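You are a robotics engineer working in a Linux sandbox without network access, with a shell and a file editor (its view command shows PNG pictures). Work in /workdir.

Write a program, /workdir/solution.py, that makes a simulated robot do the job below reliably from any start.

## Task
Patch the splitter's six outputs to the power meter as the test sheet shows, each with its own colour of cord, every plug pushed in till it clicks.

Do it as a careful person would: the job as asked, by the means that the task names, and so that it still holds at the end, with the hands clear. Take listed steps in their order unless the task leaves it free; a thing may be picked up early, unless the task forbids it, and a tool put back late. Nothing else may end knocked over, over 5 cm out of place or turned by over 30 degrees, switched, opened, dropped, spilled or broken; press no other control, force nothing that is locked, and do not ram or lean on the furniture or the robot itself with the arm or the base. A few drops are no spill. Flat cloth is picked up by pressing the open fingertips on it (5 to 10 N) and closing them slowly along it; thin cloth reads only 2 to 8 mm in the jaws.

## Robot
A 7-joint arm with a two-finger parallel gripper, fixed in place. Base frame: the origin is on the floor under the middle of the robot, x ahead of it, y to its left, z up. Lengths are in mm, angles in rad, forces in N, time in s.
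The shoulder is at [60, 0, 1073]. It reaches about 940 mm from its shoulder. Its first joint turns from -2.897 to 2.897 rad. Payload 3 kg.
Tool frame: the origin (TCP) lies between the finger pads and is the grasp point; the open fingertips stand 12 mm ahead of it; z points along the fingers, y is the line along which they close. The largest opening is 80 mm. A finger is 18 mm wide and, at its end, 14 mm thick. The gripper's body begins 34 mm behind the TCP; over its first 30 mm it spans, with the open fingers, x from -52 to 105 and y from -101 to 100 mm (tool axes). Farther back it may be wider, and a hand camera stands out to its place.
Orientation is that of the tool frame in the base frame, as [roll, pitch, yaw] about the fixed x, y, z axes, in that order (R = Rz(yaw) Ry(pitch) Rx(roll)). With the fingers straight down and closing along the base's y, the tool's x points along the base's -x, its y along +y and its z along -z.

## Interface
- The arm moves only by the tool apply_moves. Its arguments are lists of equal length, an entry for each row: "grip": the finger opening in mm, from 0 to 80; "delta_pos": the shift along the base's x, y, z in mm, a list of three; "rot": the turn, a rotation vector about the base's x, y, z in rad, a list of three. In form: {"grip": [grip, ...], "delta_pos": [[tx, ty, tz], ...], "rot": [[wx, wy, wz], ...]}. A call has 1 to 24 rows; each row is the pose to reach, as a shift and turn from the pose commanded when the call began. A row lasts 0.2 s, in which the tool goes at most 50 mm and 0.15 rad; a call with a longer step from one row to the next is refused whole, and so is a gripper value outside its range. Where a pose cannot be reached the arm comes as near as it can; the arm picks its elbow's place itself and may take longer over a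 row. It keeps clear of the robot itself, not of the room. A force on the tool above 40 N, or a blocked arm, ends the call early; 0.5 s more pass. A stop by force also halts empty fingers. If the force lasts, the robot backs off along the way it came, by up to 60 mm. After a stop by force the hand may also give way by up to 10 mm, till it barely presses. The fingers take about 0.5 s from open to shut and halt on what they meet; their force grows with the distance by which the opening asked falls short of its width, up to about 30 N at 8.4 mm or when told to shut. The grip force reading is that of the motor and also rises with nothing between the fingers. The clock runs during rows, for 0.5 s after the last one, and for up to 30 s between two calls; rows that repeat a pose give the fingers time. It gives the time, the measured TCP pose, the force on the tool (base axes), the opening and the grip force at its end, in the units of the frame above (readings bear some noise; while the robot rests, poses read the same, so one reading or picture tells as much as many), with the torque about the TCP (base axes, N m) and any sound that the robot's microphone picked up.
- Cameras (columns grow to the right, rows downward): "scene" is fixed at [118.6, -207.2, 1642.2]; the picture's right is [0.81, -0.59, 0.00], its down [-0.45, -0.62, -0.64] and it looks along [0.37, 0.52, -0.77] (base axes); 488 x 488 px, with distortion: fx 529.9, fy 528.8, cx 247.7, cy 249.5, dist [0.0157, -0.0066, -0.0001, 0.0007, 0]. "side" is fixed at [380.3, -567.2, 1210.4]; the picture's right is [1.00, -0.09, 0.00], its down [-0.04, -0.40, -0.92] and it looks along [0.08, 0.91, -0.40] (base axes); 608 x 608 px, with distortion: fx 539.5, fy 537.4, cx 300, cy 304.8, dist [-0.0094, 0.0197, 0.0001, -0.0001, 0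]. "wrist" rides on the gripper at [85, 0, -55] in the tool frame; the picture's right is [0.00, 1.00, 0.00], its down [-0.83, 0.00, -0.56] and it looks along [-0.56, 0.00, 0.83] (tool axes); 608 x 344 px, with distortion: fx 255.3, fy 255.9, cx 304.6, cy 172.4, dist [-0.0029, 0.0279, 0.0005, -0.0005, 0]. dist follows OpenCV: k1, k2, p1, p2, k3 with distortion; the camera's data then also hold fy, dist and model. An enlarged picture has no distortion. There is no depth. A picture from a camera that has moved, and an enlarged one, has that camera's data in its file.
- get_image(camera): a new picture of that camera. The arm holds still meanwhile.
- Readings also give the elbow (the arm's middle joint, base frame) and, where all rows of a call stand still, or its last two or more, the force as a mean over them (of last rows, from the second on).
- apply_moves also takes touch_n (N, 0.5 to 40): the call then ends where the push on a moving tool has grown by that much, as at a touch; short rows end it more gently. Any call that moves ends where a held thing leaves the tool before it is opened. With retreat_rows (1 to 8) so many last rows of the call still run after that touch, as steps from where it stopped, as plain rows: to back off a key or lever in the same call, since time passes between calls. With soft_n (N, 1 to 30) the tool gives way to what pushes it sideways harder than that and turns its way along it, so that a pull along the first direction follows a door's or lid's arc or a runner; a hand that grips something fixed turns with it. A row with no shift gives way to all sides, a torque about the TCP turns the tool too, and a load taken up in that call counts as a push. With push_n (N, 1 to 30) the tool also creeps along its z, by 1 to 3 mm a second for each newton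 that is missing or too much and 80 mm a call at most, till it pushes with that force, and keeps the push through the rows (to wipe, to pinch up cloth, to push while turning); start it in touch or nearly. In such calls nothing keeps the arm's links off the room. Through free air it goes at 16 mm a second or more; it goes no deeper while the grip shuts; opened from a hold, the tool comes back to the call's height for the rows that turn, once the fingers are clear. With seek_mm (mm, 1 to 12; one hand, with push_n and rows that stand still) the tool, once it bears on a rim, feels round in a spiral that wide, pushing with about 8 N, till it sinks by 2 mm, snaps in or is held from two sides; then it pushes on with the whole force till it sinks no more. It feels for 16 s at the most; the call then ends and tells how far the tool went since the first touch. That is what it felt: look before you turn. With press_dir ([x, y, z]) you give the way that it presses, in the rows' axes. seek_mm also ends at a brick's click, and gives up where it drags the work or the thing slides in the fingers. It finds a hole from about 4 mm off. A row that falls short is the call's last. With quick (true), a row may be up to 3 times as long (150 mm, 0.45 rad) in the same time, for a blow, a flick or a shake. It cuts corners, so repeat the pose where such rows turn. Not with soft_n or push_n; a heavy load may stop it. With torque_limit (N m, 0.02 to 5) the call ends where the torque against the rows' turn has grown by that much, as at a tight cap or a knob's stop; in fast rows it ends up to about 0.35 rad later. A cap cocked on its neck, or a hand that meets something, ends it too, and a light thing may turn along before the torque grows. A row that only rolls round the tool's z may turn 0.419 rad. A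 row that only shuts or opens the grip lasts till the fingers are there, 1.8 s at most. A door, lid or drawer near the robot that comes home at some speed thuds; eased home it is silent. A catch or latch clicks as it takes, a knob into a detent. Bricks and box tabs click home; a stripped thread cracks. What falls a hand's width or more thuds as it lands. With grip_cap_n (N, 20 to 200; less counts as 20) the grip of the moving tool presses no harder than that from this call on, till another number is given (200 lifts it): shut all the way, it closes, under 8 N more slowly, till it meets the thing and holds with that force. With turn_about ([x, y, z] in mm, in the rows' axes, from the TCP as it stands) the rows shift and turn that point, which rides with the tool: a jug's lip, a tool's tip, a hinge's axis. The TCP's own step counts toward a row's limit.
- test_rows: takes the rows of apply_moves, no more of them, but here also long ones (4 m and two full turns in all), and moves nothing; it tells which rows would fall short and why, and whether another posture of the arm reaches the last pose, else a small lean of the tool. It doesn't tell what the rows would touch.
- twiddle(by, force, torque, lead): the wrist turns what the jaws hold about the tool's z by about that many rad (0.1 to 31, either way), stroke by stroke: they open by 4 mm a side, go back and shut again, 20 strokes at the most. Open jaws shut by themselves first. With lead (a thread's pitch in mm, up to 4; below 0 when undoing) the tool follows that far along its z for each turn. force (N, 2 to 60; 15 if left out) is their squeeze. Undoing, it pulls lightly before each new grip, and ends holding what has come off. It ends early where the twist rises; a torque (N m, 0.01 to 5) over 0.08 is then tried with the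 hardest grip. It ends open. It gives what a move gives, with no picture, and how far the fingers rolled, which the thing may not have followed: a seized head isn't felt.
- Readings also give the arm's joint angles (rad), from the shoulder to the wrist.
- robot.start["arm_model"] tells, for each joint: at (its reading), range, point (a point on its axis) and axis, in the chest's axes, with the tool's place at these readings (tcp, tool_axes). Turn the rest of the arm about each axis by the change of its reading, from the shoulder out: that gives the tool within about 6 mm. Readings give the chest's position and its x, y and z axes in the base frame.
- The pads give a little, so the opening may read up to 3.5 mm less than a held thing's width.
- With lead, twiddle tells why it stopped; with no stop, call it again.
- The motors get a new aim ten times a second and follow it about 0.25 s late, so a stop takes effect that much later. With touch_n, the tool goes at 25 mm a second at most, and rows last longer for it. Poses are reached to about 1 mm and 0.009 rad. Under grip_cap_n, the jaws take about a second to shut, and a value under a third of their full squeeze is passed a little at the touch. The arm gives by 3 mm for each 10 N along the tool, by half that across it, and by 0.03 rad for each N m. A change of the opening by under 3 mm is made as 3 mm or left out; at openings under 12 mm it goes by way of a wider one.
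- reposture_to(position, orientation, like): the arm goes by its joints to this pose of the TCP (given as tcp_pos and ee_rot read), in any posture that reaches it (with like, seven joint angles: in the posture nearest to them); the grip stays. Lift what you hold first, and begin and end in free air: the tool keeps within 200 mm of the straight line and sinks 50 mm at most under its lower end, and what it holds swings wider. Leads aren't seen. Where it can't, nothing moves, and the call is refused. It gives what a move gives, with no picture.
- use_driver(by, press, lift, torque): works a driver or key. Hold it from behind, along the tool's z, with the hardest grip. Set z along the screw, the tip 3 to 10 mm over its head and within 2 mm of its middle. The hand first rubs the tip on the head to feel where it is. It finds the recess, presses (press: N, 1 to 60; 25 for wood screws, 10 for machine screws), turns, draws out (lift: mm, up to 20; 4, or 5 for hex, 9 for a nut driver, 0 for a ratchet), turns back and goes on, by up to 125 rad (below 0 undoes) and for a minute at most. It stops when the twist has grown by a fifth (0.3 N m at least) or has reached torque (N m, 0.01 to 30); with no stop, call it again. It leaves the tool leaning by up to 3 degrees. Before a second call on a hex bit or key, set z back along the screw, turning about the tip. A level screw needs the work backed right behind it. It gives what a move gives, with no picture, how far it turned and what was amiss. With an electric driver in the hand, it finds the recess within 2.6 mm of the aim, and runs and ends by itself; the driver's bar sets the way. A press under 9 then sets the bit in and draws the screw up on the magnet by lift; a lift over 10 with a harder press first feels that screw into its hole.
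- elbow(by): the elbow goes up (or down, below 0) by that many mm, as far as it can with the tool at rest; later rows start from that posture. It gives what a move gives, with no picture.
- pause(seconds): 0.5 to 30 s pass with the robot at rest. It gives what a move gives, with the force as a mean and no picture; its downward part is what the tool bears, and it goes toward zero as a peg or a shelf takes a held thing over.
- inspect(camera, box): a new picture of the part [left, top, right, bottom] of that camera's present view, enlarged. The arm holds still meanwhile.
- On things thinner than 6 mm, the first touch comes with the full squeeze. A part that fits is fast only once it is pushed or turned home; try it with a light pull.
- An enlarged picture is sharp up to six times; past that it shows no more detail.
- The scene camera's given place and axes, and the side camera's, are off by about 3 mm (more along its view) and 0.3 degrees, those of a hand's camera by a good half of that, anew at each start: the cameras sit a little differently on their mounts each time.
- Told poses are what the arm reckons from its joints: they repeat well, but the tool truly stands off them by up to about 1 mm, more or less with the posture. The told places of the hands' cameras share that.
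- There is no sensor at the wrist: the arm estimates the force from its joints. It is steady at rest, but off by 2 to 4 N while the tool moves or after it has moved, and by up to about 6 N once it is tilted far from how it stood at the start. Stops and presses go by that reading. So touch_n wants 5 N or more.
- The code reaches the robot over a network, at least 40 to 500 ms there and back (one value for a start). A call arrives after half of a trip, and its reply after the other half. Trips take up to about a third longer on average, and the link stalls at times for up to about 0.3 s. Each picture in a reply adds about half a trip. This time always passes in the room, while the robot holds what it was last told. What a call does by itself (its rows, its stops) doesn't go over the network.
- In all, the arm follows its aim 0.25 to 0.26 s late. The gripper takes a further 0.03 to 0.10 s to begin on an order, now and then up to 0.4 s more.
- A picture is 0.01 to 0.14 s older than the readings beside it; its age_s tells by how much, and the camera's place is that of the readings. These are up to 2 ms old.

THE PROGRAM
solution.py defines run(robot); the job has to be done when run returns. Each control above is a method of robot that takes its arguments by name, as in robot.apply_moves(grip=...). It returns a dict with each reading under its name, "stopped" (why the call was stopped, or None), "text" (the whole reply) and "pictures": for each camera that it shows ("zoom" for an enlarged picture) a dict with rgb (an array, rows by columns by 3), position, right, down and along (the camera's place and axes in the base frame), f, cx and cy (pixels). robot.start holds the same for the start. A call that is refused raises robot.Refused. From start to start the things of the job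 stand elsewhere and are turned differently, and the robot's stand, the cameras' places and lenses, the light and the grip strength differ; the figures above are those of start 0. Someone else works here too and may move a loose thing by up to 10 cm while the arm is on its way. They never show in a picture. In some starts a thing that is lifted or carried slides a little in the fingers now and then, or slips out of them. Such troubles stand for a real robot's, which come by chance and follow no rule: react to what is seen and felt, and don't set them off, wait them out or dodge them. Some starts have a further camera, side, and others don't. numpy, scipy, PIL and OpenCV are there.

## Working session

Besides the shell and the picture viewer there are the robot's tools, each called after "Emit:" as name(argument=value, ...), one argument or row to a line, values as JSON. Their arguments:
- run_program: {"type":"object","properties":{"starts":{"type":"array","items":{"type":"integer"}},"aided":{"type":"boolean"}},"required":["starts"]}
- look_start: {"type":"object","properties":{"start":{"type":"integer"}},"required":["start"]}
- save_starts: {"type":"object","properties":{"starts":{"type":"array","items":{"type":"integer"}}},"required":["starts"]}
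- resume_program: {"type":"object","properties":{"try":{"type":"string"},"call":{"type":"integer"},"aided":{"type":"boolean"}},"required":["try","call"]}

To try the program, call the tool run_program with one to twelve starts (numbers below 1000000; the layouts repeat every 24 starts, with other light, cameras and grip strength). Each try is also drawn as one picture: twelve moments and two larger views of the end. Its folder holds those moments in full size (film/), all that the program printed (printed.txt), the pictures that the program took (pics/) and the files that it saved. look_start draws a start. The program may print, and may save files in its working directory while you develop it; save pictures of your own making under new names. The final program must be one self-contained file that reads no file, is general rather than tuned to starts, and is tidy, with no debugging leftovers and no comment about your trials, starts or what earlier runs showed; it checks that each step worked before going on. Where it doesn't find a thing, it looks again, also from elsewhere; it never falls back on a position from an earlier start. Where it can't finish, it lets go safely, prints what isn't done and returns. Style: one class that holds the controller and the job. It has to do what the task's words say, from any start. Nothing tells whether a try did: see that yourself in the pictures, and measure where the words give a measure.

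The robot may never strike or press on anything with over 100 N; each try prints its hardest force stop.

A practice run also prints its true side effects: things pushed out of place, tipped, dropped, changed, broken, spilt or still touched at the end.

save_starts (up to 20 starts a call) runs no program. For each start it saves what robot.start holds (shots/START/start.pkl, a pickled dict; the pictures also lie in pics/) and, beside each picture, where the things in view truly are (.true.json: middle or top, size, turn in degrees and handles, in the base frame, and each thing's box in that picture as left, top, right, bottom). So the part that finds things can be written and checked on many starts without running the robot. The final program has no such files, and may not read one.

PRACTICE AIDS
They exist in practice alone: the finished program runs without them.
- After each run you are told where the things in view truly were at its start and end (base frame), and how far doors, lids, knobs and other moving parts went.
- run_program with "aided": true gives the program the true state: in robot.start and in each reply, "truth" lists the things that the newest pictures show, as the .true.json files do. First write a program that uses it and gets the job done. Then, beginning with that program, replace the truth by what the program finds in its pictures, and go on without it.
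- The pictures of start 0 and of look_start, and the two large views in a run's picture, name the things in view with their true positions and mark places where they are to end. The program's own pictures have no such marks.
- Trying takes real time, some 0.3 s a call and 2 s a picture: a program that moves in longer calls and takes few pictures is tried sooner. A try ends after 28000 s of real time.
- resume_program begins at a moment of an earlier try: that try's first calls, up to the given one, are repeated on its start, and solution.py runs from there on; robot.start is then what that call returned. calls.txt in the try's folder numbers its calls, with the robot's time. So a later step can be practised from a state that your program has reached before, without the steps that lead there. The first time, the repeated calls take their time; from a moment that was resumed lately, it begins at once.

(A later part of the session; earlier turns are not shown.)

```bash
cd /workdir; sed -n 420,820p main.py
```

```text
    # ------------------------------------------------------------------ the boxes

    @staticmethod
    def greenness(view):
        red, green, blue = view.rgb.transpose(2, 0, 1)
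        return np.clip(green - np.maximum(red, blue), -3, 40)

    def fit_row(self, view, centre, heading):
        """Fit the six green socket frames to a picture, beginning at a guess."""
        across, up = (grid.ravel() for grid in np.meshgrid(np.arange(-14.5, 15), np.arange(-10.5, 11)))
        frame = ((abs(across) < 11) & (abs(up) < 5)) | ((abs(across) < 8) & (abs(up) < 7.5))
        frame &= (abs(across) > 5.5) | (abs(up) > 5)
        weights = np.tile(frame / frame.sum() - ~frame / (~frame).sum(), 6) / 6
        across = (across + self.PITCH * (np.arange(6)[:, None] - 2.5)).ravel()
        up = np.tile(up, 6)
        green = self.greenness(view)
        guess = np.append(centre, 100 * heading)
        scale = view.matrix[0, 0] / np.linalg.norm(centre - view.eye)

        def misfit(values):
            points = values[:3] + np.outer(across, self.right(values[3] / 100)) + np.outer(up, UP)
            return -weights @ self.sample(image, self.project(view, points))

        for blur in (3.0, 0.6):
            image = cv2.GaussianBlur(green, (0, 0), max(blur * scale, 0.6))
            simplex = np.vstack([guess, guess + np.eye(4) * blur * 1.5])
            result = minimize(misfit, guess, method='Nelder-Mead',
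                              options={'initial_simplex': simplex, 'xatol': 0.03, 'fatol': 0.003})
            guess = result.x
        box = SimpleNamespace(centre=guess[:3], heading=guess[3] / 100, score=-result.fun)
        between = np.array([self.socket(box, index + 0.5) for index in range(5)])
        box.light = np.median(self.sample(view.rgb.mean(2), self.project(view, between)))
        return box

    def find_rows(self, view):
        """Rows of six sockets in a picture; their pitch gives their distance."""
        green = self.greenness(view)
        spots = cv2.GaussianBlur(green, (0, 0), 2.5) - cv2.GaussianBlur(green, (0, 0), 6)
        rows, columns = np.nonzero(spots == cv2.dilate(spots, np.ones((7, 7), np.uint8)))
        strongest = np.argsort(-spots[rows, columns])[:150]
        rays = self.rays(view, np.c_[columns, rows][strongest])
        rays = rays[rays[:, 2] < -0.2]
        rays /= -rays[:, 2:]
        first, last = (index.ravel() for index in np.indices((len(rays), len(rays))))
        span = rays[last] - rays[first]
        drop = 5 * self.PITCH / np.maximum(np.linalg.norm(span, axis=1), 1e-6)
        heading = np.arctan2(span[:, 0], -span[:, 1])
        centre = view.eye + (rays[first] + rays[last]) / 2 * drop[:, None]
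        facing = np.sum((centre - view.eye) * self.ahead(heading), 1)
        keep = (drop > 120) & (drop < 650) & (facing > 0.25 * drop)
        if self.table is not None:
            keep &= abs(centre[:, 2] - self.table - self.SOCKET_HEIGHT) < 0.12 * drop
        centre, heading = centre[keep], heading[keep]
        score = self.score_rows(view, centre, heading)
        found = []
        for index in np.argsort(-score)[:12]:
            if score[index] > 3.5 and all(self.rows_apart(view, centre[index], box.centre) for box in found):
                found.append(self.fit_row(view, centre[index], heading[index]))
        return [box for box in found if box.score > 3]

    def score_rows(self, view, centres, headings):
        """How clearly six green spots stand out at each of these guesses."""
        stations = self.PITCH * np.arange(-3, 3.1, 0.5)[:, None] + np.outer(np.arange(13) % 2, [-6, 0, 6])
        points = centres[:, None, None] + stations[None, :, :, None] * self.right(headings)[:, None, None]
        level = self.sample(cv2.GaussianBlur(self.greenness(view), (0, 0), 1.2), self.project(view, points)).mean(2)
        contrast = np.sqrt(np.maximum(level[:, 1::2] - np.maximum(level[:, :-1:2], level[:, 2::2]), 0))
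        return contrast.mean(1) + np.sort(contrast, 1)[:, 1]

    def refit(self, view, box):
        """Fit a box's sockets anew, also where it has been shifted or turned."""
        across, depth, turn = (grid.ravel() for grid in np.meshgrid(
            np.arange(-60, 61, 5), np.arange(-42, 43, 6), np.radians(np.arange(-15, 16, 3))))
        centres = box.centre + np.outer(across, self.right(box.heading)) + np.outer(depth, self.ahead(box.heading))
        best = np.argsort(-self.score_rows(view, centres, box.heading + turn))[:3]
        guesses = [(box.centre, box.heading), *zip(centres[best], box.heading + turn[best])]
        return max((self.fit_row(view, *guess) for guess in guesses),
                   key=lambda fit: fit.score - 0.06 * np.linalg.norm(fit.centre - box.centre))

    @staticmethod
    def rows_apart(view, one, other):
        """Whether two row centres lie on clearly different lines of sight."""
        one, other = one - view.eye, other - view.eye
        return np.linalg.norm(np.cross(one, other)) / np.linalg.norm(one) > 130

    def face_view(self, box):
        """A close picture of a box's front."""
        self.grip = 80.0
        self.travel(box.centre - self.ahead(box.heading) * 85 + UP * 100, box.heading, self.FACE_LEAN)
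        return self.picture()

    def measure_box(self, guess):
        """Measure a box that was seen from afar."""
        view = self.face_view(guess)
        fits = [self.fit_row(view, box.centre, box.heading) for box in (guess, *self.find_rows(view))
                if np.linalg.norm(box.centre - guess.centre) < 150]
        return max(fits, key=lambda fit: fit.score)

    def remeasure(self, box):
        """Bring a box's place up to date; returns the picture of its front."""
        for across, depth in ((0, 0), (0, -40), (0, 40), (70, 0), (-70, 0)):
            guess = SimpleNamespace(heading=box.heading, centre=(
                box.centre + self.right(box.heading) * across + self.ahead(box.heading) * depth))
            view = self.face_view(guess)
            fit = self.refit(view, guess)
            if fit.score > 4:
                box.centre, box.heading = fit.centre, fit.heading
                print('remeasured', box.centre.round(1), np.degrees(box.heading).round(1), round(fit.score, 1), 'moved', np.linalg.norm((self.box_middle(box) - box.origin)[:2]).round(1))  # DBG
                return view
        raise RuntimeError('a box was lost from sight')

    def locate_boxes(self):
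        """Look round from above for the two boxes, beginning where the scene camera points."""
        scene = self.robot.start['pictures']['scene']
        drop = scene['position'][2] - (self.SHOULDER[2] - 300)
        middle = self.azimuth(np.array(scene['position']) - np.array(scene['along']) * drop / scene['along'][2])
        found = []
        for offset, reach in ((0, 400), (0.35, 330), (-0.35, 330), (0, 500), (0.9, 400), (-0.9, 400)):
            start, swing = self.azimuth(self.pos), self.wrap(middle + offset - self.azimuth(self.pos))
            for share in np.linspace(0, 1, int(abs(swing) / 0.7) + 2)[1:]:
                azimuth = start + share * swing
                self.move(self.SHOULDER + self.ahead(azimuth) * reach + UP * 50, azimuth, 0.0)
            view = self.picture()
            if self.gains is None:
                self.gains = view.gains
            for guess in self.find_rows(view):
                if any(np.linalg.norm(guess.centre - box.centre) < 200 for box in found):
                    continue
                box = self.measure_box(guess)
                if box.score > 7:
                    found.append(box)
                    self.table = np.mean([box.centre[2] for box in found]) - self.SOCKET_HEIGHT
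            if len(found) >= 2:
                self.boxes = sorted(sorted(found, key=lambda box: -box.score)[:2], key=lambda box: box.light)
                for box in self.boxes:
                    box.origin = self.box_middle(box)
                    print('box', box.centre.round(1), np.degrees(box.heading).round(1), round(box.score, 1))  # DBG
                return
        raise RuntimeError('the splitter and the meter were not found')

    def box_middle(self, box):
        return box.centre + self.ahead(box.heading) * self.BOX_DEPTH / 2

    def proudness(self, box, neighbour):
        """How far the neighbour stands ahead of a box's front, within the hand's width of its sockets."""
        front = neighbour.centre + np.outer(np.linspace(-0.5, 0.5, 66) * self.BOX_WIDTH,
                                            self.right(neighbour.heading)) - box.centre
        near = abs(front @ self.right(box.heading)) < 2.5 * self.PITCH + 106
        return np.max(-front[near] @ self.ahead(box.heading), initial=-np.inf)

    def plan_nudge(self, box, neighbour):
        """Where to push a box's front, and how far, to line it up with the least shift of its middle."""
        inward = np.sign((neighbour.centre - box.centre) @ self.right(box.heading))
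        plans = []
        for across in inward * self.PITCH * np.arange(-1, 4):
            arm = self.right(box.heading) * across
            for push in np.arange(3.0, 70.0, 2.0):
                heading = box.heading + push * across / (134 ** 2 + across ** 2)
                moved = SimpleNamespace(heading=heading, centre=(
                    box.centre + arm + self.ahead(box.heading) * push - self.right(heading) * across))
                shift = np.linalg.norm(self.box_middle(moved) - box.origin)
                proud = max(self.proudness(neighbour, moved), self.proudness(moved, neighbour))
                if shift < self.NUDGE_LIMIT:
                    plans.append((10 * max(proud - self.PROUD_LIMIT + 4, 0) + shift, across, push))
        return min(plans)[1:] if plans else None

    def make_room(self):
        """Ease a box back where it would keep the hand from its neighbour's inner sockets."""
        for _ in range(3):
            end = max((0, 1), key=lambda end: self.proudness(self.boxes[1 - end], self.boxes[end]))
            box, neighbour = self.boxes[end], self.boxes[1 - end]
            proud = self.proudness(neighbour, box)
            if proud < self.PROUD_LIMIT or self.snags[end] or all((colour, 1 - end) in self.plugged for colour in self.sheet):
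                return
            plan = self.plan_nudge(box, neighbour)
            print('proud', round(proud, 1), plan)  # DBG
            if plan is None:
                return
            across, push = plan
            forward = self.ahead(box.heading)
            touch = box.centre + self.right(box.heading) * across - forward * 14 + UP * 22
            self.grip = 60.0
            if not self.come_over(touch - forward * 30, box.heading, self.LEAN):
                return
            self.move(touch - forward * 30)
            self.move(touch + forward * 5, step=3, touch_n=5)
            self.move(self.pos + forward * (push + 7), step=2, touch_n=32)
            self.move(self.pos - forward * 40)
            box.centre = box.centre + forward * push / 2
            self.remeasure(box)

    # ------------------------------------------------------------------ the test sheet

    @staticmethod
    def against_paper(view):
        """A picture of the sheet, given against the white of its paper."""
        size = int(view.matrix[0, 0] / 26) * 2 + 1
        paper = cv2.morphologyEx(cv2.blur(view.rgb.min(2), (3, 3)), cv2.MORPH_CLOSE, np.ones((size, size), np.uint8))
        return view.rgb / np.maximum(paper, 60)[..., None]

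    @staticmethod
    def find_bars(ink):
        """The left and right ends of the six bars in an upside-down mask of ink, top row first, or None."""
        for step, length in ((cv2.MORPH_CLOSE, 5), (cv2.MORPH_OPEN, 17)):
            ink = cv2.morphologyEx(np.uint8(ink), step, np.ones((1, length), np.uint8))
        _, labels, stats, centres = cv2.connectedComponentsWithStats(ink)
        width = stats[:, cv2.CC_STAT_WIDTH]
        wide = np.nonzero((width > 55) & (width < 150) & (stats[:, cv2.CC_STAT_HEIGHT] < 0.3 * width))[0]
        for one in wide:
            stack = wide[(abs(centres[wide, 0] - centres[one, 0]) < 14) & (abs(width[wide] / width[one] - 1) < 0.2)]
            stack = stack[np.argsort(-centres[stack, 1])]
            for bars in (stack[first:first + 6] for first in range(len(stack) - 5)):
                pitch = -np.diff(centres[bars, 1])
                if np.ptp(pitch) < 0.5 * pitch.mean():
                    pixels = [np.argwhere(labels == bar)[:, ::-1] for bar in bars]
                    return np.array([[bar[abs(bar[:, 0] - end) < 4].mean(0)
                                      for end in (bar[:, 0].max(), bar[:, 0].min())] for bar in pixels])
        return None

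    @staticmethod
    def glyph_likeness(ink, glyph):
        """How well a character matches somewhere in a patch of ink."""
        drawn = cv2.putText(np.zeros((160, 160), np.uint8), glyph, (20, 130), cv2.FONT_HERSHEY_SIMPLEX, 4, 255, 14)
        left, top, wide, high = cv2.boundingRect(drawn)
        drawn = drawn[top:top + high, left:left + wide].astype(np.float32)
        shapes = [cv2.resize(drawn, (round(height * stretch * wide / high), height), interpolation=cv2.INTER_AREA)
                  for height in (19, 21, 23, 25) for stretch in (0.8, 0.95, 1.1)]
        return max(cv2.matchTemplate(ink, cv2.GaussianBlur(np.pad(shape, 3), (0, 0), 1), cv2.TM_CCOEFF_NORMED).max()
                   for shape in shapes)

    def decipher(self, image, bars):
        """Read each bar's colour, output and channel; None if one of them is unclear."""
        plan = np.float32([(end, 30 + 32 * row) for row in range(6) for end in (60, 230)])
        sheet = cv2.warpPerspective(image, cv2.findHomography(bars.reshape(-1, 2), plan)[0], (290, 220))
        rows = [sheet[10 + 32 * row:51 + 32 * row] for row in range(6)]
        labels = [row[12:29, 110:180].reshape(-1, 3) for row in rows]
        tints = self.tints(np.array([label[np.argsort(np.ptp(label, axis=1))[-350:]].mean(0) for label in labels]))
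        scores = [np.transpose(list(tints.values()))]
        for glyphs, columns in (('123456', slice(8, 56)), ('ABCDEF', slice(236, 284))):
            scores.append(np.array([[self.glyph_likeness(1 - row[:, columns].mean(2), glyph) for glyph in glyphs]
                                    for row in rows]))
        picks = [linear_sum_assignment(-score)[1] for score in scores]
        if any(score[range(6), pick].min() < least for score, pick, least in zip(scores, picks, (0.2, 0.7, 0.75))):
            return None
        return {list(tints)[colour]: (output, channel) for colour, output, channel in zip(*picks)}

    def read_sheet(self):
        """Read the sheet that stands behind the boxes, from as many places as it takes."""
        self.grip = 80.0
        for back, across, height in ((210, 0, 430), (150, 0, 400), (180, -70, 450), (180, 70, 380), (260, 0, 450)):
            self.travel(self.work_point(back, across) + UP * height, self.work_heading(), np.radians(40))
            image = self.against_paper(self.picture())
            for level in (0.8, 0.86, 0.73):
                bars = self.find_bars(image.min(2) < level)
                sheet = None if bars is None else self.decipher(image, bars)
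                if sheet:
                    self.sheet = sheet
                    print('sheet:', ', '.join(f'{output + 1} {colour} {"ABCDEF"[channel]}'
                                              for colour, (output, channel) in sheet.items()))
                    return
        raise RuntimeError('the test sheet could not be read')

    # ------------------------------------------------------------------ cords on the table

    def tints(self, rgb):
        """How well each pixel, given against the table's white, matches each colour of cord."""
        red, green, blue = np.moveaxis(rgb, -1, 0)
        hue = np.degrees(np.arctan2(0.866 * (green - blue), red - (green + blue) / 2))
        chroma = np.ptp(rgb, axis=-1)
        tints = {colour: np.minimum(chroma / full, 1) * np.exp(-0.5 * (((hue - mid + 180) % 360 - 180) / width) ** 2)
                 for colour, (mid, width, full) in self.COLOURS.items()}
        bright = np.clip((chroma / np.maximum(1.03 - rgb.min(-1), 0.05) - 0.62) / 0.25, 0, 1)
        tints['orange'] *= bright
        tints['brown'] *= 1 - bright
        return tints

    def open_view(self, view):
        """Mask of the picture that the fingers, the boxes and the seated plugs leave free."""
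        half = self.reply['grip_width'] / 2
        solids = [self.pos + self.rot.apply([(x, side * (half + y), z) for x in (-12, 12) for y, z in (
            (-2, 14), (17, 14), (-2, -30), (30, -30))]) for side in (-1, 1)]
        for box in self.boxes:
            solids.append(np.array([self.at_height(
                box.centre + self.right(box.heading) * side * (self.BOX_WIDTH / 2 + 2) + self.ahead(box.heading) * deep,
                high) for side in (-1, 1) for deep in (-2, self.BOX_DEPTH) for high in (8, self.BOX_HEIGHT + 2)]))
        for colour, end in self.plugged:
            heading = self.boxes[end].heading
            solids.append(np.array([
                self.socket_for(colour, end) + self.right(heading) * side - self.ahead(heading) * out + UP * high
                for side in (-8, 8) for out in (0, self.SEATED_LENGTH) for high in (-8, 7)]))
        mask = np.ones(view.rgb.shape[:2], np.uint8)
        for solid in solids:
            corners = np.clip(self.project(view, solid), -5000, 5000).astype(np.int32)
            cv2.fillConvexPoly(mask, cv2.convexHull(corners), 0)
        return mask.astype(np.float32)

    def chart(self, view, centre, half):
        """A plan of the table round a point, a pixel to the millimetre, sorted by colour of cord."""
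        origin = self.at_height(centre - half, self.PLUG_AXIS)
        grid = (origin, np.eye(3)[0], np.eye(3)[1], (2 * half, 2 * half))
        seen = self.rectify(view, self.open_view(view), *grid) > 0.99
        rgb = cv2.GaussianBlur(self.rectify(view, view.rgb, *grid), (0, 0), 0.6)
        grey = np.where(seen, rgb.mean(2), 180)
        white = cv2.medianBlur(np.clip(grey * 0.8, 30, 255).astype(np.uint8), 35) / np.float32(0.8)
        rgb = np.where(seen[..., None], rgb / white[..., None], 1).astype(np.float32)
        tints = self.tints(rgb)
        # A brown plug's glossy top can be as bright as an orange cord, but not as an orange plug.
        bodies = cv2.morphologyEx(np.uint8(tints['orange'] + tints['brown'] > 0.3), cv2.MORPH_OPEN, np.ones((5, 5)))
        dull = bodies * (cv2.dilate(np.ptp(rgb, axis=2) + 0.6 * rgb.min(2), np.ones((9, 9))) < 0.95)
        tints['brown'] = np.minimum(tints['brown'] + 1.7 * dull * tints['orange'], 1).astype(np.float32)
        tints['orange'] *= 1 - dull
        wires = np.max(list(tints.values()), axis=0) > 0.25
        return SimpleNamespace(origin=origin, eye=view.eye, rgb=rgb, seen=seen, white=white, tints=tints, wires=wires)

    def read_chart(self, chart, layer, points):
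        return self.sample(layer.astype(np.float32, copy=False), (points - chart.origin)[..., :2])

    def match_plug(self, chart, colour, centre, heading):
        """Match a plug's coloured outline near a point; returns the likeness and the best centre."""
        forward, right = self.ahead(heading), self.right(heading)
        sight = (centre - chart.eye) / (chart.eye[2] - centre[2])
        slant = np.array([sight @ forward, sight @ right])
        template = np.zeros((4 * 23, 4 * 67), np.uint8)
        for outline, half_height in ((((-3, 4.5), (17, 4.5)), 4), (((-25, 2), (-3, 3.5)), 1), (((-40, 1.5), (-25, 1.5)), 0)):
            corners = [np.array([along + 35.5, side * wide + 11.5]) + level * half_height * slant
                       for along, wide in outline for side in (-1, 1) for level in (-1, 1)]
            cv2.fillConvexPoly(template, cv2.convexHull(np.round(np.array(corners) * 4 - 0.5).astype(np.int32)), 255)
        template = cv2.GaussianBlur(cv2.resize(template, (67, 23), interpolation=cv2.INTER_AREA) / np.float32(255),
                                    (0, 0), 0.9)
        corner = centre - forward * 51 - right * 16 - chart.origin
        patch = cv2.warpAffine(chart.tints[colour], np.c_[forward[:2], right[:2], corner[:2]], (99, 33),
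                               flags=cv2.INTER_LINEAR | cv2.WARP_INVERSE_MAP)
        likeness = np.nan_to_num(cv2.matchTemplate(patch, template, cv2.TM_CCOEFF_NORMED))
        row, column = np.unravel_index(likeness.argmax(), likeness.shape)
        return likeness[row, column], centre + forward * (column - 16) + right * (row - 5)

    def find_plugs(self, chart):
        """The plugs that lie in a chart."""
        plugs = []
        for colour, tint in chart.tints.items():
            solid = cv2.GaussianBlur(tint, (0, 0), 3.5)
            rows, columns = np.nonzero((solid > 0.4) & (solid == cv2.dilate(solid, np.ones((19, 19), np.uint8))))
            for index in np.argsort(-solid[rows, columns])[:14]:
                centre = chart.origin + [columns[index], rows[index], 0]
                heading = 0.0
                for turns in (np.arange(0, 360, 10), np.arange(-6, 7, 2), (-1, 0, 1)):
                    fits = [(*self.match_plug(chart, colour, centre, heading + turn), heading + turn)
                            for turn in np.radians(turns)]
                    likeness, centre, heading = max(fits, key=lambda fit: fit[0])
                plug = SimpleNamespace(colour=colour, centre=centre, heading=self.wrap(heading), likeness=likeness,
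                                       chart=chart)
                body = self.read_chart(chart, tint, self.patch(centre, heading, (0, 14), (0, 2))).mean()
                nose = self.read_chart(chart, tint, self.patch(centre, heading, (21, 26), (0, 2))).mean()
                around = self.patch(centre, heading, (-22, 26), (0, 7))
                if (likeness > 0.62 and body > 0.4 and nose < 0.6 * body
                        and self.read_chart(chart, chart.seen, around).mean() > 0.9
                        and self.read_chart(chart, chart.white, around).mean() > 90):
                    plugs.append(plug)
        return sorted(plugs, key=lambda plug: -plug.likeness)

    def patch(self, centre, heading, along, across):
        """Points a millimetre apart within a range along a line and a range on both sides of it."""
        sides = np.arange(across[0], across[1] + 0.5)
        along, across = np.meshgrid(np.arange(along[0], along[1] + 0.5), np.append(-sides[::-1], sides))
        return centre + along[..., None] * self.ahead(heading) + across[..., None] * self.right(heading)

    def open_ends(self, colour):
        return [end for end in (0, 1) if (colour, end) not in self.plugged]

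    def missing(self):
        """How many plugs are neither seated nor seen."""
        return 2 * len(self.sheet) - len(self.plugged) - len(self.loose)

    def table_margin(self, point):
        """How far a point lies inside the table's edge."""
        return np.inf if self.area is None else cv2.pointPolygonTest(self.area, (point[0], point[1]), True)

    def outline_table(self, charts):
        corners = [self.socket(box, index)[:2] for box in self.boxes for index in (-1, 6)]
        for chart in charts:
            top = cv2.morphologyEx(np.uint8(chart.seen & (chart.white > 158)), cv2.MORPH_OPEN, np.ones((21, 21)))
            outlines = cv2.findContours(top, cv2.RETR_EXTERNAL, cv2.CHAIN_APPROX_SIMPLE)[0]
            if outlines:
                corners += list(max(outlines, key=cv2.contourArea)[:, 0] + chart.origin[:2])
        self.area = cv2.convexHull(np.float32(corners))

    def is_credible(self, plug):
        """A doubtful outline counts only where a plug is expected, or when nothing better is left."""
        misses = sum(np.linalg.norm(plug.centre - place) < 10 for place in self.misses)
        if plug.likeness < 0.95 and (self.table_margin(plug.centre) < -5 or misses > 1):
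            return False
        for old in self.loose:
            distance = np.linalg.norm(old.centre - plug.centre) if old.colour == plug.colour else np.inf
            if (distance < 8 and abs(self.wrap(old.heading - plug.heading)) < 0.26
                    or distance < 120 and not old.likeness and plug.likeness > 0.78):
                return True
        return plug.likeness > self.least_likeness

    def is_gone(self, chart, plug):
        """Whether a chart shows bare table where a plug lay."""
        body = self.patch(plug.centre, plug.heading, (-3, 17), (0, 3))
```

```bash
cd /workdir; sed -n 820,1230p main.py
```

```text
        body = self.patch(plug.centre, plug.heading, (-3, 17), (0, 3))
        return (self.read_chart(chart, chart.seen, body).min() > 0.9
                and self.read_chart(chart, chart.tints[plug.colour], body).mean() < 0.15)

    def look(self, point, height, heading, half):
        """Chart the table round a point and bring the list of loose plugs up to date."""
        chart = self.chart(self.aim_at(point, height, heading), point, half)
        chart.plugs = [plug for plug in self.find_plugs(chart) if self.is_credible(plug)]
        kept = [plug for plug in self.loose if not self.is_gone(chart, plug) and all(
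            other.colour != plug.colour or np.linalg.norm(other.centre - plug.centre) > 25 for other in chart.plugs)]
        kept.sort(key=lambda plug: -np.linalg.norm(plug.centre - point))
        sure = [plug for plug in chart.plugs if plug.likeness > self.SURE_LIKENESS]
        self.loose = []
        for plug in sure + sorted(kept + chart.plugs[len(sure):], key=lambda plug: -min(plug.likeness, self.SURE_LIKENESS)):
            alike = [other for other in self.loose if other.colour == plug.colour]
            if (len(alike) < len(self.open_ends(plug.colour))
                    and all(np.linalg.norm(plug.centre - other.centre) > 25 for other in alike)
                    and all(np.linalg.norm(plug.centre - other.centre) > 6 for other in self.loose)):
                self.loose.append(plug)
        return chart

    def survey(self):
        """Look over the table in front of the boxes till all loose plugs are found."""
        stations = [(170, across, 350, 0.0) for across in (-270, 0, 270)]
        stations += [(20, side * 380, 300, -side * 0.85) for side in (1, -1)]
        stations += [(back, across * side, 250, 0.4 * side) for back, side in ((90, 1), (260, -1))
                     for across in (-390, -130, 130, 390)]
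        charts = []
        for back, across, height, turn in stations:
            if self.area is None and len(charts) == 3:
                self.outline_table(charts)
                self.loose = [plug for plug in self.loose if plug.likeness > 0.95 or self.table_margin(plug.centre) > -5]
            if self.area is not None and not self.missing():
                break
            charts.append(self.look(self.work_point(back, across), height, self.work_heading() + turn, height))
        print('survey', round(self.reply['time']), 'missing', self.missing(), [(plug.colour, *plug.centre[:2].round().astype(int).tolist(), round(np.degrees(plug.heading)), round(float(plug.likeness), 2), round(self.table_margin(plug.centre))) for plug in self.loose])  # DBG

    def trace(self, chart, plug, length=400):
        """Follow a cord from its plug, also where it is hidden; gives its points every 5 mm."""
        tint = np.where(chart.seen, cv2.GaussianBlur(chart.tints[plug.colour], (0, 0), 0.8), 0.1)
        points = plug.centre - np.outer(np.arange(5, 26, 5), self.ahead(plug.heading))
        paths, headings, scores = points[None], np.full((1, 5), plug.heading), np.zeros(1)
        bends = np.radians(np.arange(-18, 19, 6))
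        for _ in range(5, length // 5):
            heading = (headings[:, -1:] + bends).ravel()
            parent = np.repeat(np.arange(len(paths)), len(bends))
            point = paths[parent, -1] - 5 * self.ahead(heading)
            fresh = np.linalg.norm(paths[parent, :-4] - point[:, None], axis=2).min(1) > 6
            score = (scores[:, None] - 1.5 * bends ** 2).ravel() + self.read_chart(chart, tint, point) * fresh
            order = np.argsort(-score)
            cells = np.round(np.c_[point[order, :2] / 1.5, heading[order] * 6])
            best = order[np.sort(np.unique(cells, axis=0, return_index=True)[1])[:250]]
            paths = np.concatenate([paths[parent[best]], point[best, None]], 1)
            headings, scores = np.c_[headings[parent[best]], heading[best]], score[best]
        seen = self.read_chart(chart, chart.seen, paths[0]) > 0.5
        found = seen & (self.read_chart(chart, tint, paths[0]) > 0.12)
        count = np.cumsum(2 * found - seen.astype(int))[::-1].argmax()
        smooth = np.convolve(np.pad(headings[0], (1, 2), mode='edge'), np.ones(4) / 4, 'valid')
        return [SimpleNamespace(distance=5.0 * (index + 1), point=paths[0, index], heading=smooth[index],
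                                found=found[index]) for index in range(len(found) - count)]

    def examine(self, expected):
        """Look closely at a plug; returns it with its surroundings, or None if it is not there."""
        heading = self.work_heading()
        side = np.sign((expected.centre - self.work_point(0, 0)) @ self.right(heading))
        for back, turn in ((0, 0.0), (70, side * 0.5)):
            chart = self.look(expected.centre - self.ahead(heading) * back, 250, heading + turn, 280)
            alike = [plug for plug in self.loose if plug.colour == expected.colour and plug.chart is chart
                     and np.linalg.norm(plug.centre - expected.centre) < 120]
            if alike:
                break
        else:
            alike = [plug for plug in self.loose if plug is expected and plug.chart and plug.likeness > 0.9]
        if not alike:
            print('not there', expected.colour, expected.centre.round(), round(float(expected.likeness), 2))  # DBG
            self.misses.append(expected.centre)
            self.forget(expected)
            return None
        plug = min(alike, key=lambda plug: np.linalg.norm(plug.centre - expected.centre))
        plug.cord = self.trace(plug.chart, plug)
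        plug.others = self.foreign(plug.chart, plug)
        plug.key = plug.colour, self.destination(plug)
        return plug

    def sight_far_cord(self, plug):
        """Note the pieces of a plug's cord that show farther along the boxes' fronts."""
        across = (plug.centre - self.work_point(0, 0)) @ self.right(self.work_heading())
        plug.chart = self.look(self.work_point(90, across - np.copysign(330, across)), 280, self.work_heading(), 280)
        own = cv2.GaussianBlur(plug.chart.tints[plug.colour], (0, 0), 0.8) > 0.3
        points = plug.chart.origin + np.argwhere(own[None])[::15, ::-1]
        plug.cord = [SimpleNamespace(point=point, distance=np.linalg.norm(point - plug.centre), found=True)
                     for point in points]
        plug.others = np.float32(plug.chart.wires & (cv2.dilate(np.uint8(own), np.ones((5, 5))) == 0))

    def forget(self, plug):
        self.loose = [other for other in self.loose if other is not plug]

    def expect_at(self, plug, point):
        """Note where a plug that was moved should lie now."""
        plug.centre, plug.likeness = self.at_height(point, self.PLUG_AXIS), 0.0

    def foreign(self, chart, plug):
        """The chart's cords and plugs, less this plug and its cord."""
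        own = np.zeros(chart.wires.shape, np.uint8)
        line = np.array([plug.centre] + [piece.point for piece in plug.cord])
        cv2.polylines(own, [np.round(line - chart.origin)[:, :2].astype(np.int32)], False, 1, 7)
        body = self.patch(plug.centre, plug.heading, (-18, 22), (0, 7)).reshape(-1, 3)
        cv2.fillConvexPoly(own, cv2.convexHull(np.round(body - chart.origin)[:, :2].astype(np.int32)), 1)
        return (chart.wires & (own == 0)).astype(np.float32)

    def destination(self, plug):
        """The index of the box that a plug is to go into."""
        ends = self.open_ends(plug.colour)
        mates = [other.centre for other in self.loose if other.colour == plug.colour and other is not plug]
        offset = plug.centre - (mates[0] if mates else self.work_point(0, 0))
        return ends[0] if len(ends) == 1 else int(offset @ (self.boxes[1].centre - self.boxes[0].centre) > 0)

    # ------------------------------------------------------------------ bringing a plug within reach

    def clutter(self, plug, centre, heading, along, across):
        """Area of other cords within a patch on each side of a line."""
        values = self.read_chart(plug.chart, plug.others, self.patch(centre, heading, along, across))
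        return values[:len(values) // 2].sum(), values[len(values) // 2:].sum()

    def blockers(self, plug, centre, heading, opening=OPENING):
        """The other plugs that the fingers would come down on."""
        blockers = []
        for other in self.loose:
            offset = other.centre + np.outer(np.arange(-15, 26, 5), self.ahead(other.heading)) - centre
            along, across = offset @ self.ahead(heading), abs(offset @ self.right(heading))
            if other is not plug and np.any((along > -12) & (along < 16) & (across < opening / 2 + 19)):
                blockers.append(other)
        return blockers

    def accessible(self, point, heading, lean=LEAN, margin=5.0):
        pos = self.at_height(point, self.tip_drop(lean))
        return self.in_reach(pos, heading, lean) and self.clearance(pos, heading, lean) > margin

    def is_walled_in(self, plug):
        return self.clearance(self.at_height(plug.centre, self.tip_drop(self.LEAN)), plug.heading, self.LEAN) <= 5

    def is_crossed(self, plug, front=26):
        """Whether another cord runs over or under the plug, up to that far ahead of its centre."""
        return min(self.clutter(plug, plug.centre, plug.heading, (-12, front), (8, 12))) > 5

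    def is_crowded(self, plug):
        return sum(self.clutter(plug, plug.centre, plug.heading, (-10, 8), (8, 25))) > 6

    def may_go(self, plug, point, distance):
        """Whether the cord's place that far from the plug may be brought to a point."""
        spans = [np.linalg.norm(point - self.socket_for(colour, end))
                 for colour, end in self.plugged if colour == plug.colour]
        return distance + max(spans, default=0) < self.CORD_SPAN and self.table_margin(point) > 35

    def list_picks(self, plug):
        """The step that takes a plug straight to its socket, if the hand can get at it."""
        if not self.accessible(plug.centre, plug.heading):
            return []
        cost = 45 * self.is_crossed(plug, 10) + 60 * len(self.blockers(plug, plug.centre, plug.heading))
        return [SimpleNamespace(kind='pick', act=self.plug_in, cost=cost + 150 * (plug.key in self.rolled),
                                distance=0.0, heading=plug.heading, lean=self.LEAN)]

    def list_body_holds(self, plug):
        """The ways to take a plug by its body for laying it elsewhere."""
        point, holds = plug.centre + self.ahead(plug.heading) * 3, []
        for flip, lean, cost in ((0, self.LEAN, 40), (0, self.STEEP, 50), (np.pi, self.LEAN, 70), (np.pi, self.STEEP, 70)):
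            if self.accessible(point, plug.heading + flip, lean, 4):
                cost += 60 * (self.is_crossed(plug, 10) + len(self.blockers(plug, point, plug.heading + flip)))
                holds.append(SimpleNamespace(
                    kind='body', act=self.relay, cost=cost, distance=-3.0, point=point, along=plug.heading,
                    heading=plug.heading + flip, flip=flip, lean=lean, roll=0.0, opening=self.OPENING))
        return holds

    def cord_hold(self, plug, piece, skew, flip, lean):
        """A way to pinch a piece of a plug's cord, or None if the hand can't get there."""
        heading, opening = piece.heading + skew + flip, 16 + 9 * abs(np.tan(skew))
        point = piece.point + self.ahead(heading) * 2 * np.sin(lean)
        if not piece.found or not self.accessible(point, heading, lean, 4):
            return None
        wires = sum(self.clutter(plug, point, heading, (-8, 5), (3, opening / 2 + 15)))
        cost = (20 + piece.distance / 3 + 35 * skew ** 2 + min(6 * wires, 90) + 30 * bool(flip)
                + 100 * len(self.blockers(plug, point, heading, opening)) + 10 * (lean != self.LEAN))
        return SimpleNamespace(kind='cord', act=self.relay, cost=cost, distance=piece.distance, point=point,
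                               along=piece.heading, heading=heading, flip=flip, lean=lean, roll=0.0, opening=opening)

    def list_cord_holds(self, plug):
        """The ways to take a plug by its cord for laying it elsewhere."""
        holds = [self.cord_hold(plug, piece, skew, flip, lean) for piece in plug.cord[7:16] + plug.cord[16::2]
                 for skew in np.radians((0, 20, -20, 40, -40, 60, -60))
                 for flip in (0, np.pi) for lean in (self.LEAN, self.STEEP)]
        return [hold for hold in holds if hold]

    def list_rolls(self, plug):
        """The ways to turn a plug on to its next face by twisting its cord, now one way round, now the other."""
        holds = [self.cord_hold(plug, piece, 0.0, flip, self.STEEP)
                 for piece in plug.cord[17:32] for flip in (0, np.pi) if plug.key in self.rolled]
        holds = [hold for hold in holds if hold]
        sense = (1, -1, -1, 1)[self.tries[(*plug.key, 'roll')] % 4]
        for hold in holds:
            hold.kind, hold.roll = 'roll', sense * np.cos(hold.flip) * self.TWIST
            hold.cost += abs(hold.distance - 130) - 170
        return holds

    def list_rakes(self, plug):
        """The places where the shut fingertips can be set down between a box and a plug's cord."""
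        line = [SimpleNamespace(distance=-7.0, point=plug.centre + self.ahead(plug.heading) * 7)]
        line += [piece for piece in plug.cord if piece.found]
        points = np.array([piece.point for piece in line])
        widths = np.interp([piece.distance for piece in line], (0, 25), (4.5, 1.5))
        rakes = []
        for piece in line:
            heading = self.nearest_box(piece.point).heading
            beside = abs((points - piece.point) @ self.right(heading)) < 17
            edge = np.max(((points - piece.point) @ self.ahead(heading) + widths)[beside])
            for gap, lean, cost in ((8, self.RAKE_LEAN, 15), (8, self.LEAN, 20), (5, self.LEAN, 30), (2.5, self.LEAN, 60)):
                point = piece.point + self.ahead(heading) * (edge + gap + 2.6)
                if edge < 25 and self.box_gap(point[None])[0] < 130 and self.accessible(point, heading, lean, 3):
                    cost += min(3 * sum(self.clutter(plug, point, heading, (-4, 8), (0, 14))), 50)
                    rakes.append(SimpleNamespace(
                        kind='rake', act=self.rake, cost=cost + 0.4 * abs(piece.distance - 55), distance=piece.distance,
                        point=point, end=self.end_of_rake(plug, point, heading, piece.distance), heading=heading,
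                        lean=lean))
                    break
        return rakes

    def end_of_rake(self, plug, point, heading, distance):
        stroke = np.clip(140 - self.box_gap(point[None])[0] + max(distance - 55, 0), 45, 220)
        while stroke > 30 and not self.may_go(plug, point - self.ahead(heading) * stroke, min(distance, 100)):
            stroke -= 10
        return point - self.ahead(heading) * stroke

    def list_sweeps(self, plug):
        """The strokes of the shut fingertips along a plug's side that push another plug out of the way."""
        sweeps = []
        for other in self.blockers(plug, plug.centre, plug.heading):
            nose = other.centre + self.ahead(other.heading) * self.PLUG_HALF_LENGTH - plug.centre
            way = -self.ahead(plug.heading) * np.copysign(1, np.cos(other.heading - plug.heading))
            out = self.right(plug.heading) * np.copysign(1, (nose - 17 * self.ahead(other.heading)) @ self.right(plug.heading))
            point, end = plug.centre + out * 20.5 + way * (nose @ way - 20), plug.centre + out * 25 + way * 32
            sweeps += [SimpleNamespace(kind='sweep', act=lambda _, step, other=other: self.rake(other, step),
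                                       cost=25 + 10 * flip, distance=0.0, point=point, end=end,
                                       heading=plug.heading + flip, lean=self.STEEP) for flip in (0, np.pi)
                       if all(self.accessible(place, plug.heading + flip, self.STEEP, 4) for place in (point, end))]
        return sweeps

    def list_drags(self, plug):
        """The step that draws a plug from a box with the shut fingertips pressed on it."""
        heading = self.nearest_box(plug.centre).heading
        point = plug.centre + self.ahead(plug.heading) * 7 + self.ahead(heading) * 3.5
        pos = self.at_height(point, self.tip_drop(self.DRAG_LEAN) + 2 * self.PLUG_AXIS)
        if not (self.in_reach(pos, heading, self.DRAG_LEAN) and self.clearance(pos, heading, self.DRAG_LEAN) > 2):
            return []
        return [SimpleNamespace(kind='drag', act=self.drag, cost=75, distance=0.0, point=pos, heading=heading,
                                lean=self.DRAG_LEAN)]

    def choose_spot(self, plug, hold):
        """Where to bring the hand so that a plug held close lies clear and within reach."""
        chart = plug.chart
        room = cv2.distanceTransform((chart.seen & (plug.others == 0)).astype(np.uint8), cv2.DIST_L2, 3)
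        shifts = np.stack(np.meshgrid(np.arange(-200, 201, 10), np.arange(-200, 201, 10), 0), -1).reshape(-1, 3)
        shifts = shifts[self.box_gap(plug.centre + shifts) > 100]
        length = np.linalg.norm(shifts, axis=1)
        spots = []
        for heading in self.work_heading() + np.radians(np.arange(-90, 91, 15)):
            outline = np.array([self.ahead(heading) * along + self.right(heading) * across
                                for along in (-14, -3, 8, 20, 30) for across in (-20, -10, 0, 10, 20)])
            free = self.read_chart(chart, room, (plug.centre + shifts)[:, None] + outline).min(1)
            costs = (length / 4 + np.maximum(shifts @ self.ahead(hold.along), 0) / 2 + 60 * (length < 35)
                     + 25 * abs(self.wrap(heading - hold.along)) + 12 * np.maximum(12 - free, 0) + 100 * (free < 3))
            spots += [(cost, plug.centre + shift, heading) for cost, shift in zip(costs, shifts)]
        for _, centre, heading in sorted(spots, key=lambda spot: spot[0])[:6000]:
            hand = centre - self.ahead(heading) * hold.distance
            if (self.table_margin(centre) > 60 and 345 < self.radius(centre) < 790
                    and self.may_go(plug, hand, hold.distance + 40 * abs(hold.roll))
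                    and self.accessible(centre, heading, margin=25)
                    and self.accessible(hand, heading + hold.flip, hold.lean, 10)
                    and self.clearance(self.at_height(hand, self.TWIST_HEIGHT), heading + hold.flip, 0, hold.roll) > 10):
                return hand, heading + hold.flip
        return None

    def choose_tow(self, plug, hold):
        """Where to bring the hand so that a cord held far from its plug draws it out to the open table."""
        hands = np.array([self.work_point(back, across) for back in range(120, 301, 30) for across in range(-330, 331, 30)])
        offsets = plug.centre - hands
        lengths = np.linalg.norm(offsets, axis=1)
        centres = hands + offsets * np.minimum(hold.distance / lengths, 1)[:, None]
        costs = (0.3 * np.linalg.norm(hands - hold.point, axis=1) - np.minimum(self.box_gap(centres), 140)
                 - np.minimum(lengths - hold.distance, 90))
        for hand in hands[np.argsort(costs)]:
            if (np.linalg.norm(hand - hold.point) > 40 and self.radius(hand) > 320
                    and self.may_go(plug, hand, hold.distance) and self.accessible(hand, hold.heading, hold.lean, 10)):
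                return hand, hold.heading
        return None

    def relay(self, plug, hold):
        """Take a plug or its cord and lay it elsewhere; tells whether the arm could try."""
        towing = hold.distance > 80 and not hold.roll
        spot = (self.choose_tow if towing else self.choose_spot)(plug, hold)
        if spot is None:
            return False
        hand, heading = spot
        floor = self.tip_drop(hold.lean)
        self.grip = hold.opening
        print('  relay d', hold.distance, 'cost', round(hold.cost), 'at', hold.point[:2].round(), round(np.degrees(hold.heading)), 'skew', round(np.degrees(self.wrap(hold.heading - hold.along))), 'lean', round(np.degrees(hold.lean)), 'to', hand[:2].round(), round(np.degrees(heading)), hold.kind)  # DBG
        if not self.come_over(self.at_height(hold.point, floor), hold.heading, hold.lean,
                              [(self.at_height(hand, floor + 5), heading, hold.lean)]):
            return False
        height = self.lower(hold.point, hold.heading, hold.lean, self.OVER_CORDS if hold.kind == 'body' else 0)
        print('  height', round(height, 1))  # DBG
        if height > (7 if hold.kind == 'body' else 3.5):
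            self.rise()
            return True
        self.set_grip(0.0)
        print('  width', self.reply['grip_width'])  # DBG
        if self.draw_back(hold.along, 45 if self.is_crossed(plug) else 3):
            if not hold.roll:
                self.convey(self.at_height(hand, floor + 22), heading)
            elif self.twist(plug, hold, hand, heading):
                return True
        trail = (plug.centre - self.pos) if towing else self.ahead(self.heading - hold.flip)
        self.expect_at(plug, self.pos + trail * hold.distance / np.linalg.norm(trail))
        self.put_down()
        return True

    def draw_back(self, heading, distance):
        """Lift what the fingers hold just off the table, drawing it back from under what lies on it."""
        back = self.pos - self.ahead(heading) * distance + UP * 6
        return self.creep(back if self.clearance(back, self.heading, self.lean) > 3 else self.pos + UP * 6)

    def twist(self, plug, hold, hand, heading):
        """Let a plug hang from the pinched cord, roll the hand and lay the plug down so; tells whether it got that far."""
        height = hold.distance + 35
        top = self.at_height(hand + self.ahead(heading - hold.flip) * 0.9 * hold.distance, height)
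        if not (self.creep(self.at_height(self.pos + 0.6 * (plug.centre - self.pos), height))
                and self.creep(top, heading, 0.0)):
            return False
        self.move(top, heading, 0.0, hold.roll, touch_n=12)
        print('  twist', self.reply['stopped'], round((self.rot * self.attitude(heading, 0).inv()).magnitude(), 2))  # DBG
        self.move(self.at_height(hand, self.TWIST_HEIGHT), heading, 0.0, hold.roll, touch_n=8)
        self.set_grip(30.0)
        self.move(self.at_height(self.pos, self.TRAVEL_HEIGHT), heading, 0.0)
        self.expect_at(plug, top)
        self.rolled.discard(plug.key)
        return True

    def convey(self, goal, heading):
        """Bring what the fingers hold to a pose, by a way that keeps the hand clear."""
        start, start_heading, lean = self.pos, self.heading, self.lean
        turn = self.turn_between(start, start_heading, goal, heading)
        away = -self.ahead(self.work_heading())
        least = min(self.clearance(start, start_heading, lean) - 1, 6)

        def is_clear(via, part):
            legs = ((start, via, 0, part), (via, goal, part, 1))
            return all(self.clearance(begin + share * (end - begin),
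                                      start_heading + turn * (first + share * (last - first)), lean) > least
                       for begin, end, first, last in legs for share in np.linspace(0.1, 1, 10))

        middle = (start + goal) / 2 + UP * 10
        detours = [(middle, 0.5), (start + away * 50 + UP * 20, 0.0), (middle + away * 40 + UP * 25, 0.5),
                   (start + away * 90 + UP * 40, 0.3), (middle + away * 80 + UP * 50, 0.5)]
        via, part = next((detour for detour in detours if is_clear(*detour)),
                         (self.at_height(start, self.TRAVEL_HEIGHT), 0.0))
        return self.creep(via, start_heading + turn * part, lean) and self.creep(goal, heading, lean)

    def put_down(self):
        """Lower what the fingers hold to the table, let go and rise."""
        floor = self.at_height(self.pos, self.tip_drop(self.lean) + 5)
        if self.clearance(floor, self.heading, self.lean) > 2:
            self.move(floor, step=6, touch_n=7)
        self.set_grip(self.OPENING)
        self.rise()

    def rake(self, plug, step):
        """Set the shut fingertips down by a plug or its cord and push it along; tells whether the arm could try."""
        start, end = (self.at_height(point, self.tip_drop(step.lean)) for point in (step.point, step.end))
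        way = (end - start) / np.linalg.norm(end - start)
        print('  ' + step.kind, 'd', step.distance, 'cost', round(step.cost), 'at', start[:2].round(), 'stroke', round(np.linalg.norm(end - start)))  # DBG
        self.grip = 0.0
        if not self.come_over(start, step.heading, step.lean, [(end, step.heading, step.lean)]):
            return False
        height = self.lower(start, step.heading, step.lean)
        print('  height', round(height, 1))  # DBG
        if height < 9:
            if height > 1.8:
                self.rows(np.outer(np.arange(9), way * 2.5) - UP)
            self.creep(end + UP * 0.9)
            self.move(self.pos - way * 4 + UP * 12)
            self.expect_at(plug, plug.centre + (end - start) / 2)
        self.rise()
        return True

    def drag(self, plug, step):
        """Press on a plug and draw it away from the boxes; tells whether the arm could try."""
        back = -self.ahead(step.heading)
        self.grip = 0.0
        if not self.come_over(step.point, step.heading, self.DRAG_LEAN):
            return False
        height = self.lower(step.point, step.heading, self.DRAG_LEAN)
        print('  drag height', round(height, 1))  # DBG
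        if height < 14 and self.may_go(plug, step.point + back * 64, 0):
            self.rows(np.outer(np.arange(1, 17), back * 4), push_n=5, press_dir=(-UP).tolist())
            self.expect_at(plug, plug.centre + back * 30)
        self.rise()
        return True

    # ------------------------------------------------------------------ plugging in

    def holding(self):
        return 6.2 < self.reply['grip_width'] < 9.4
```

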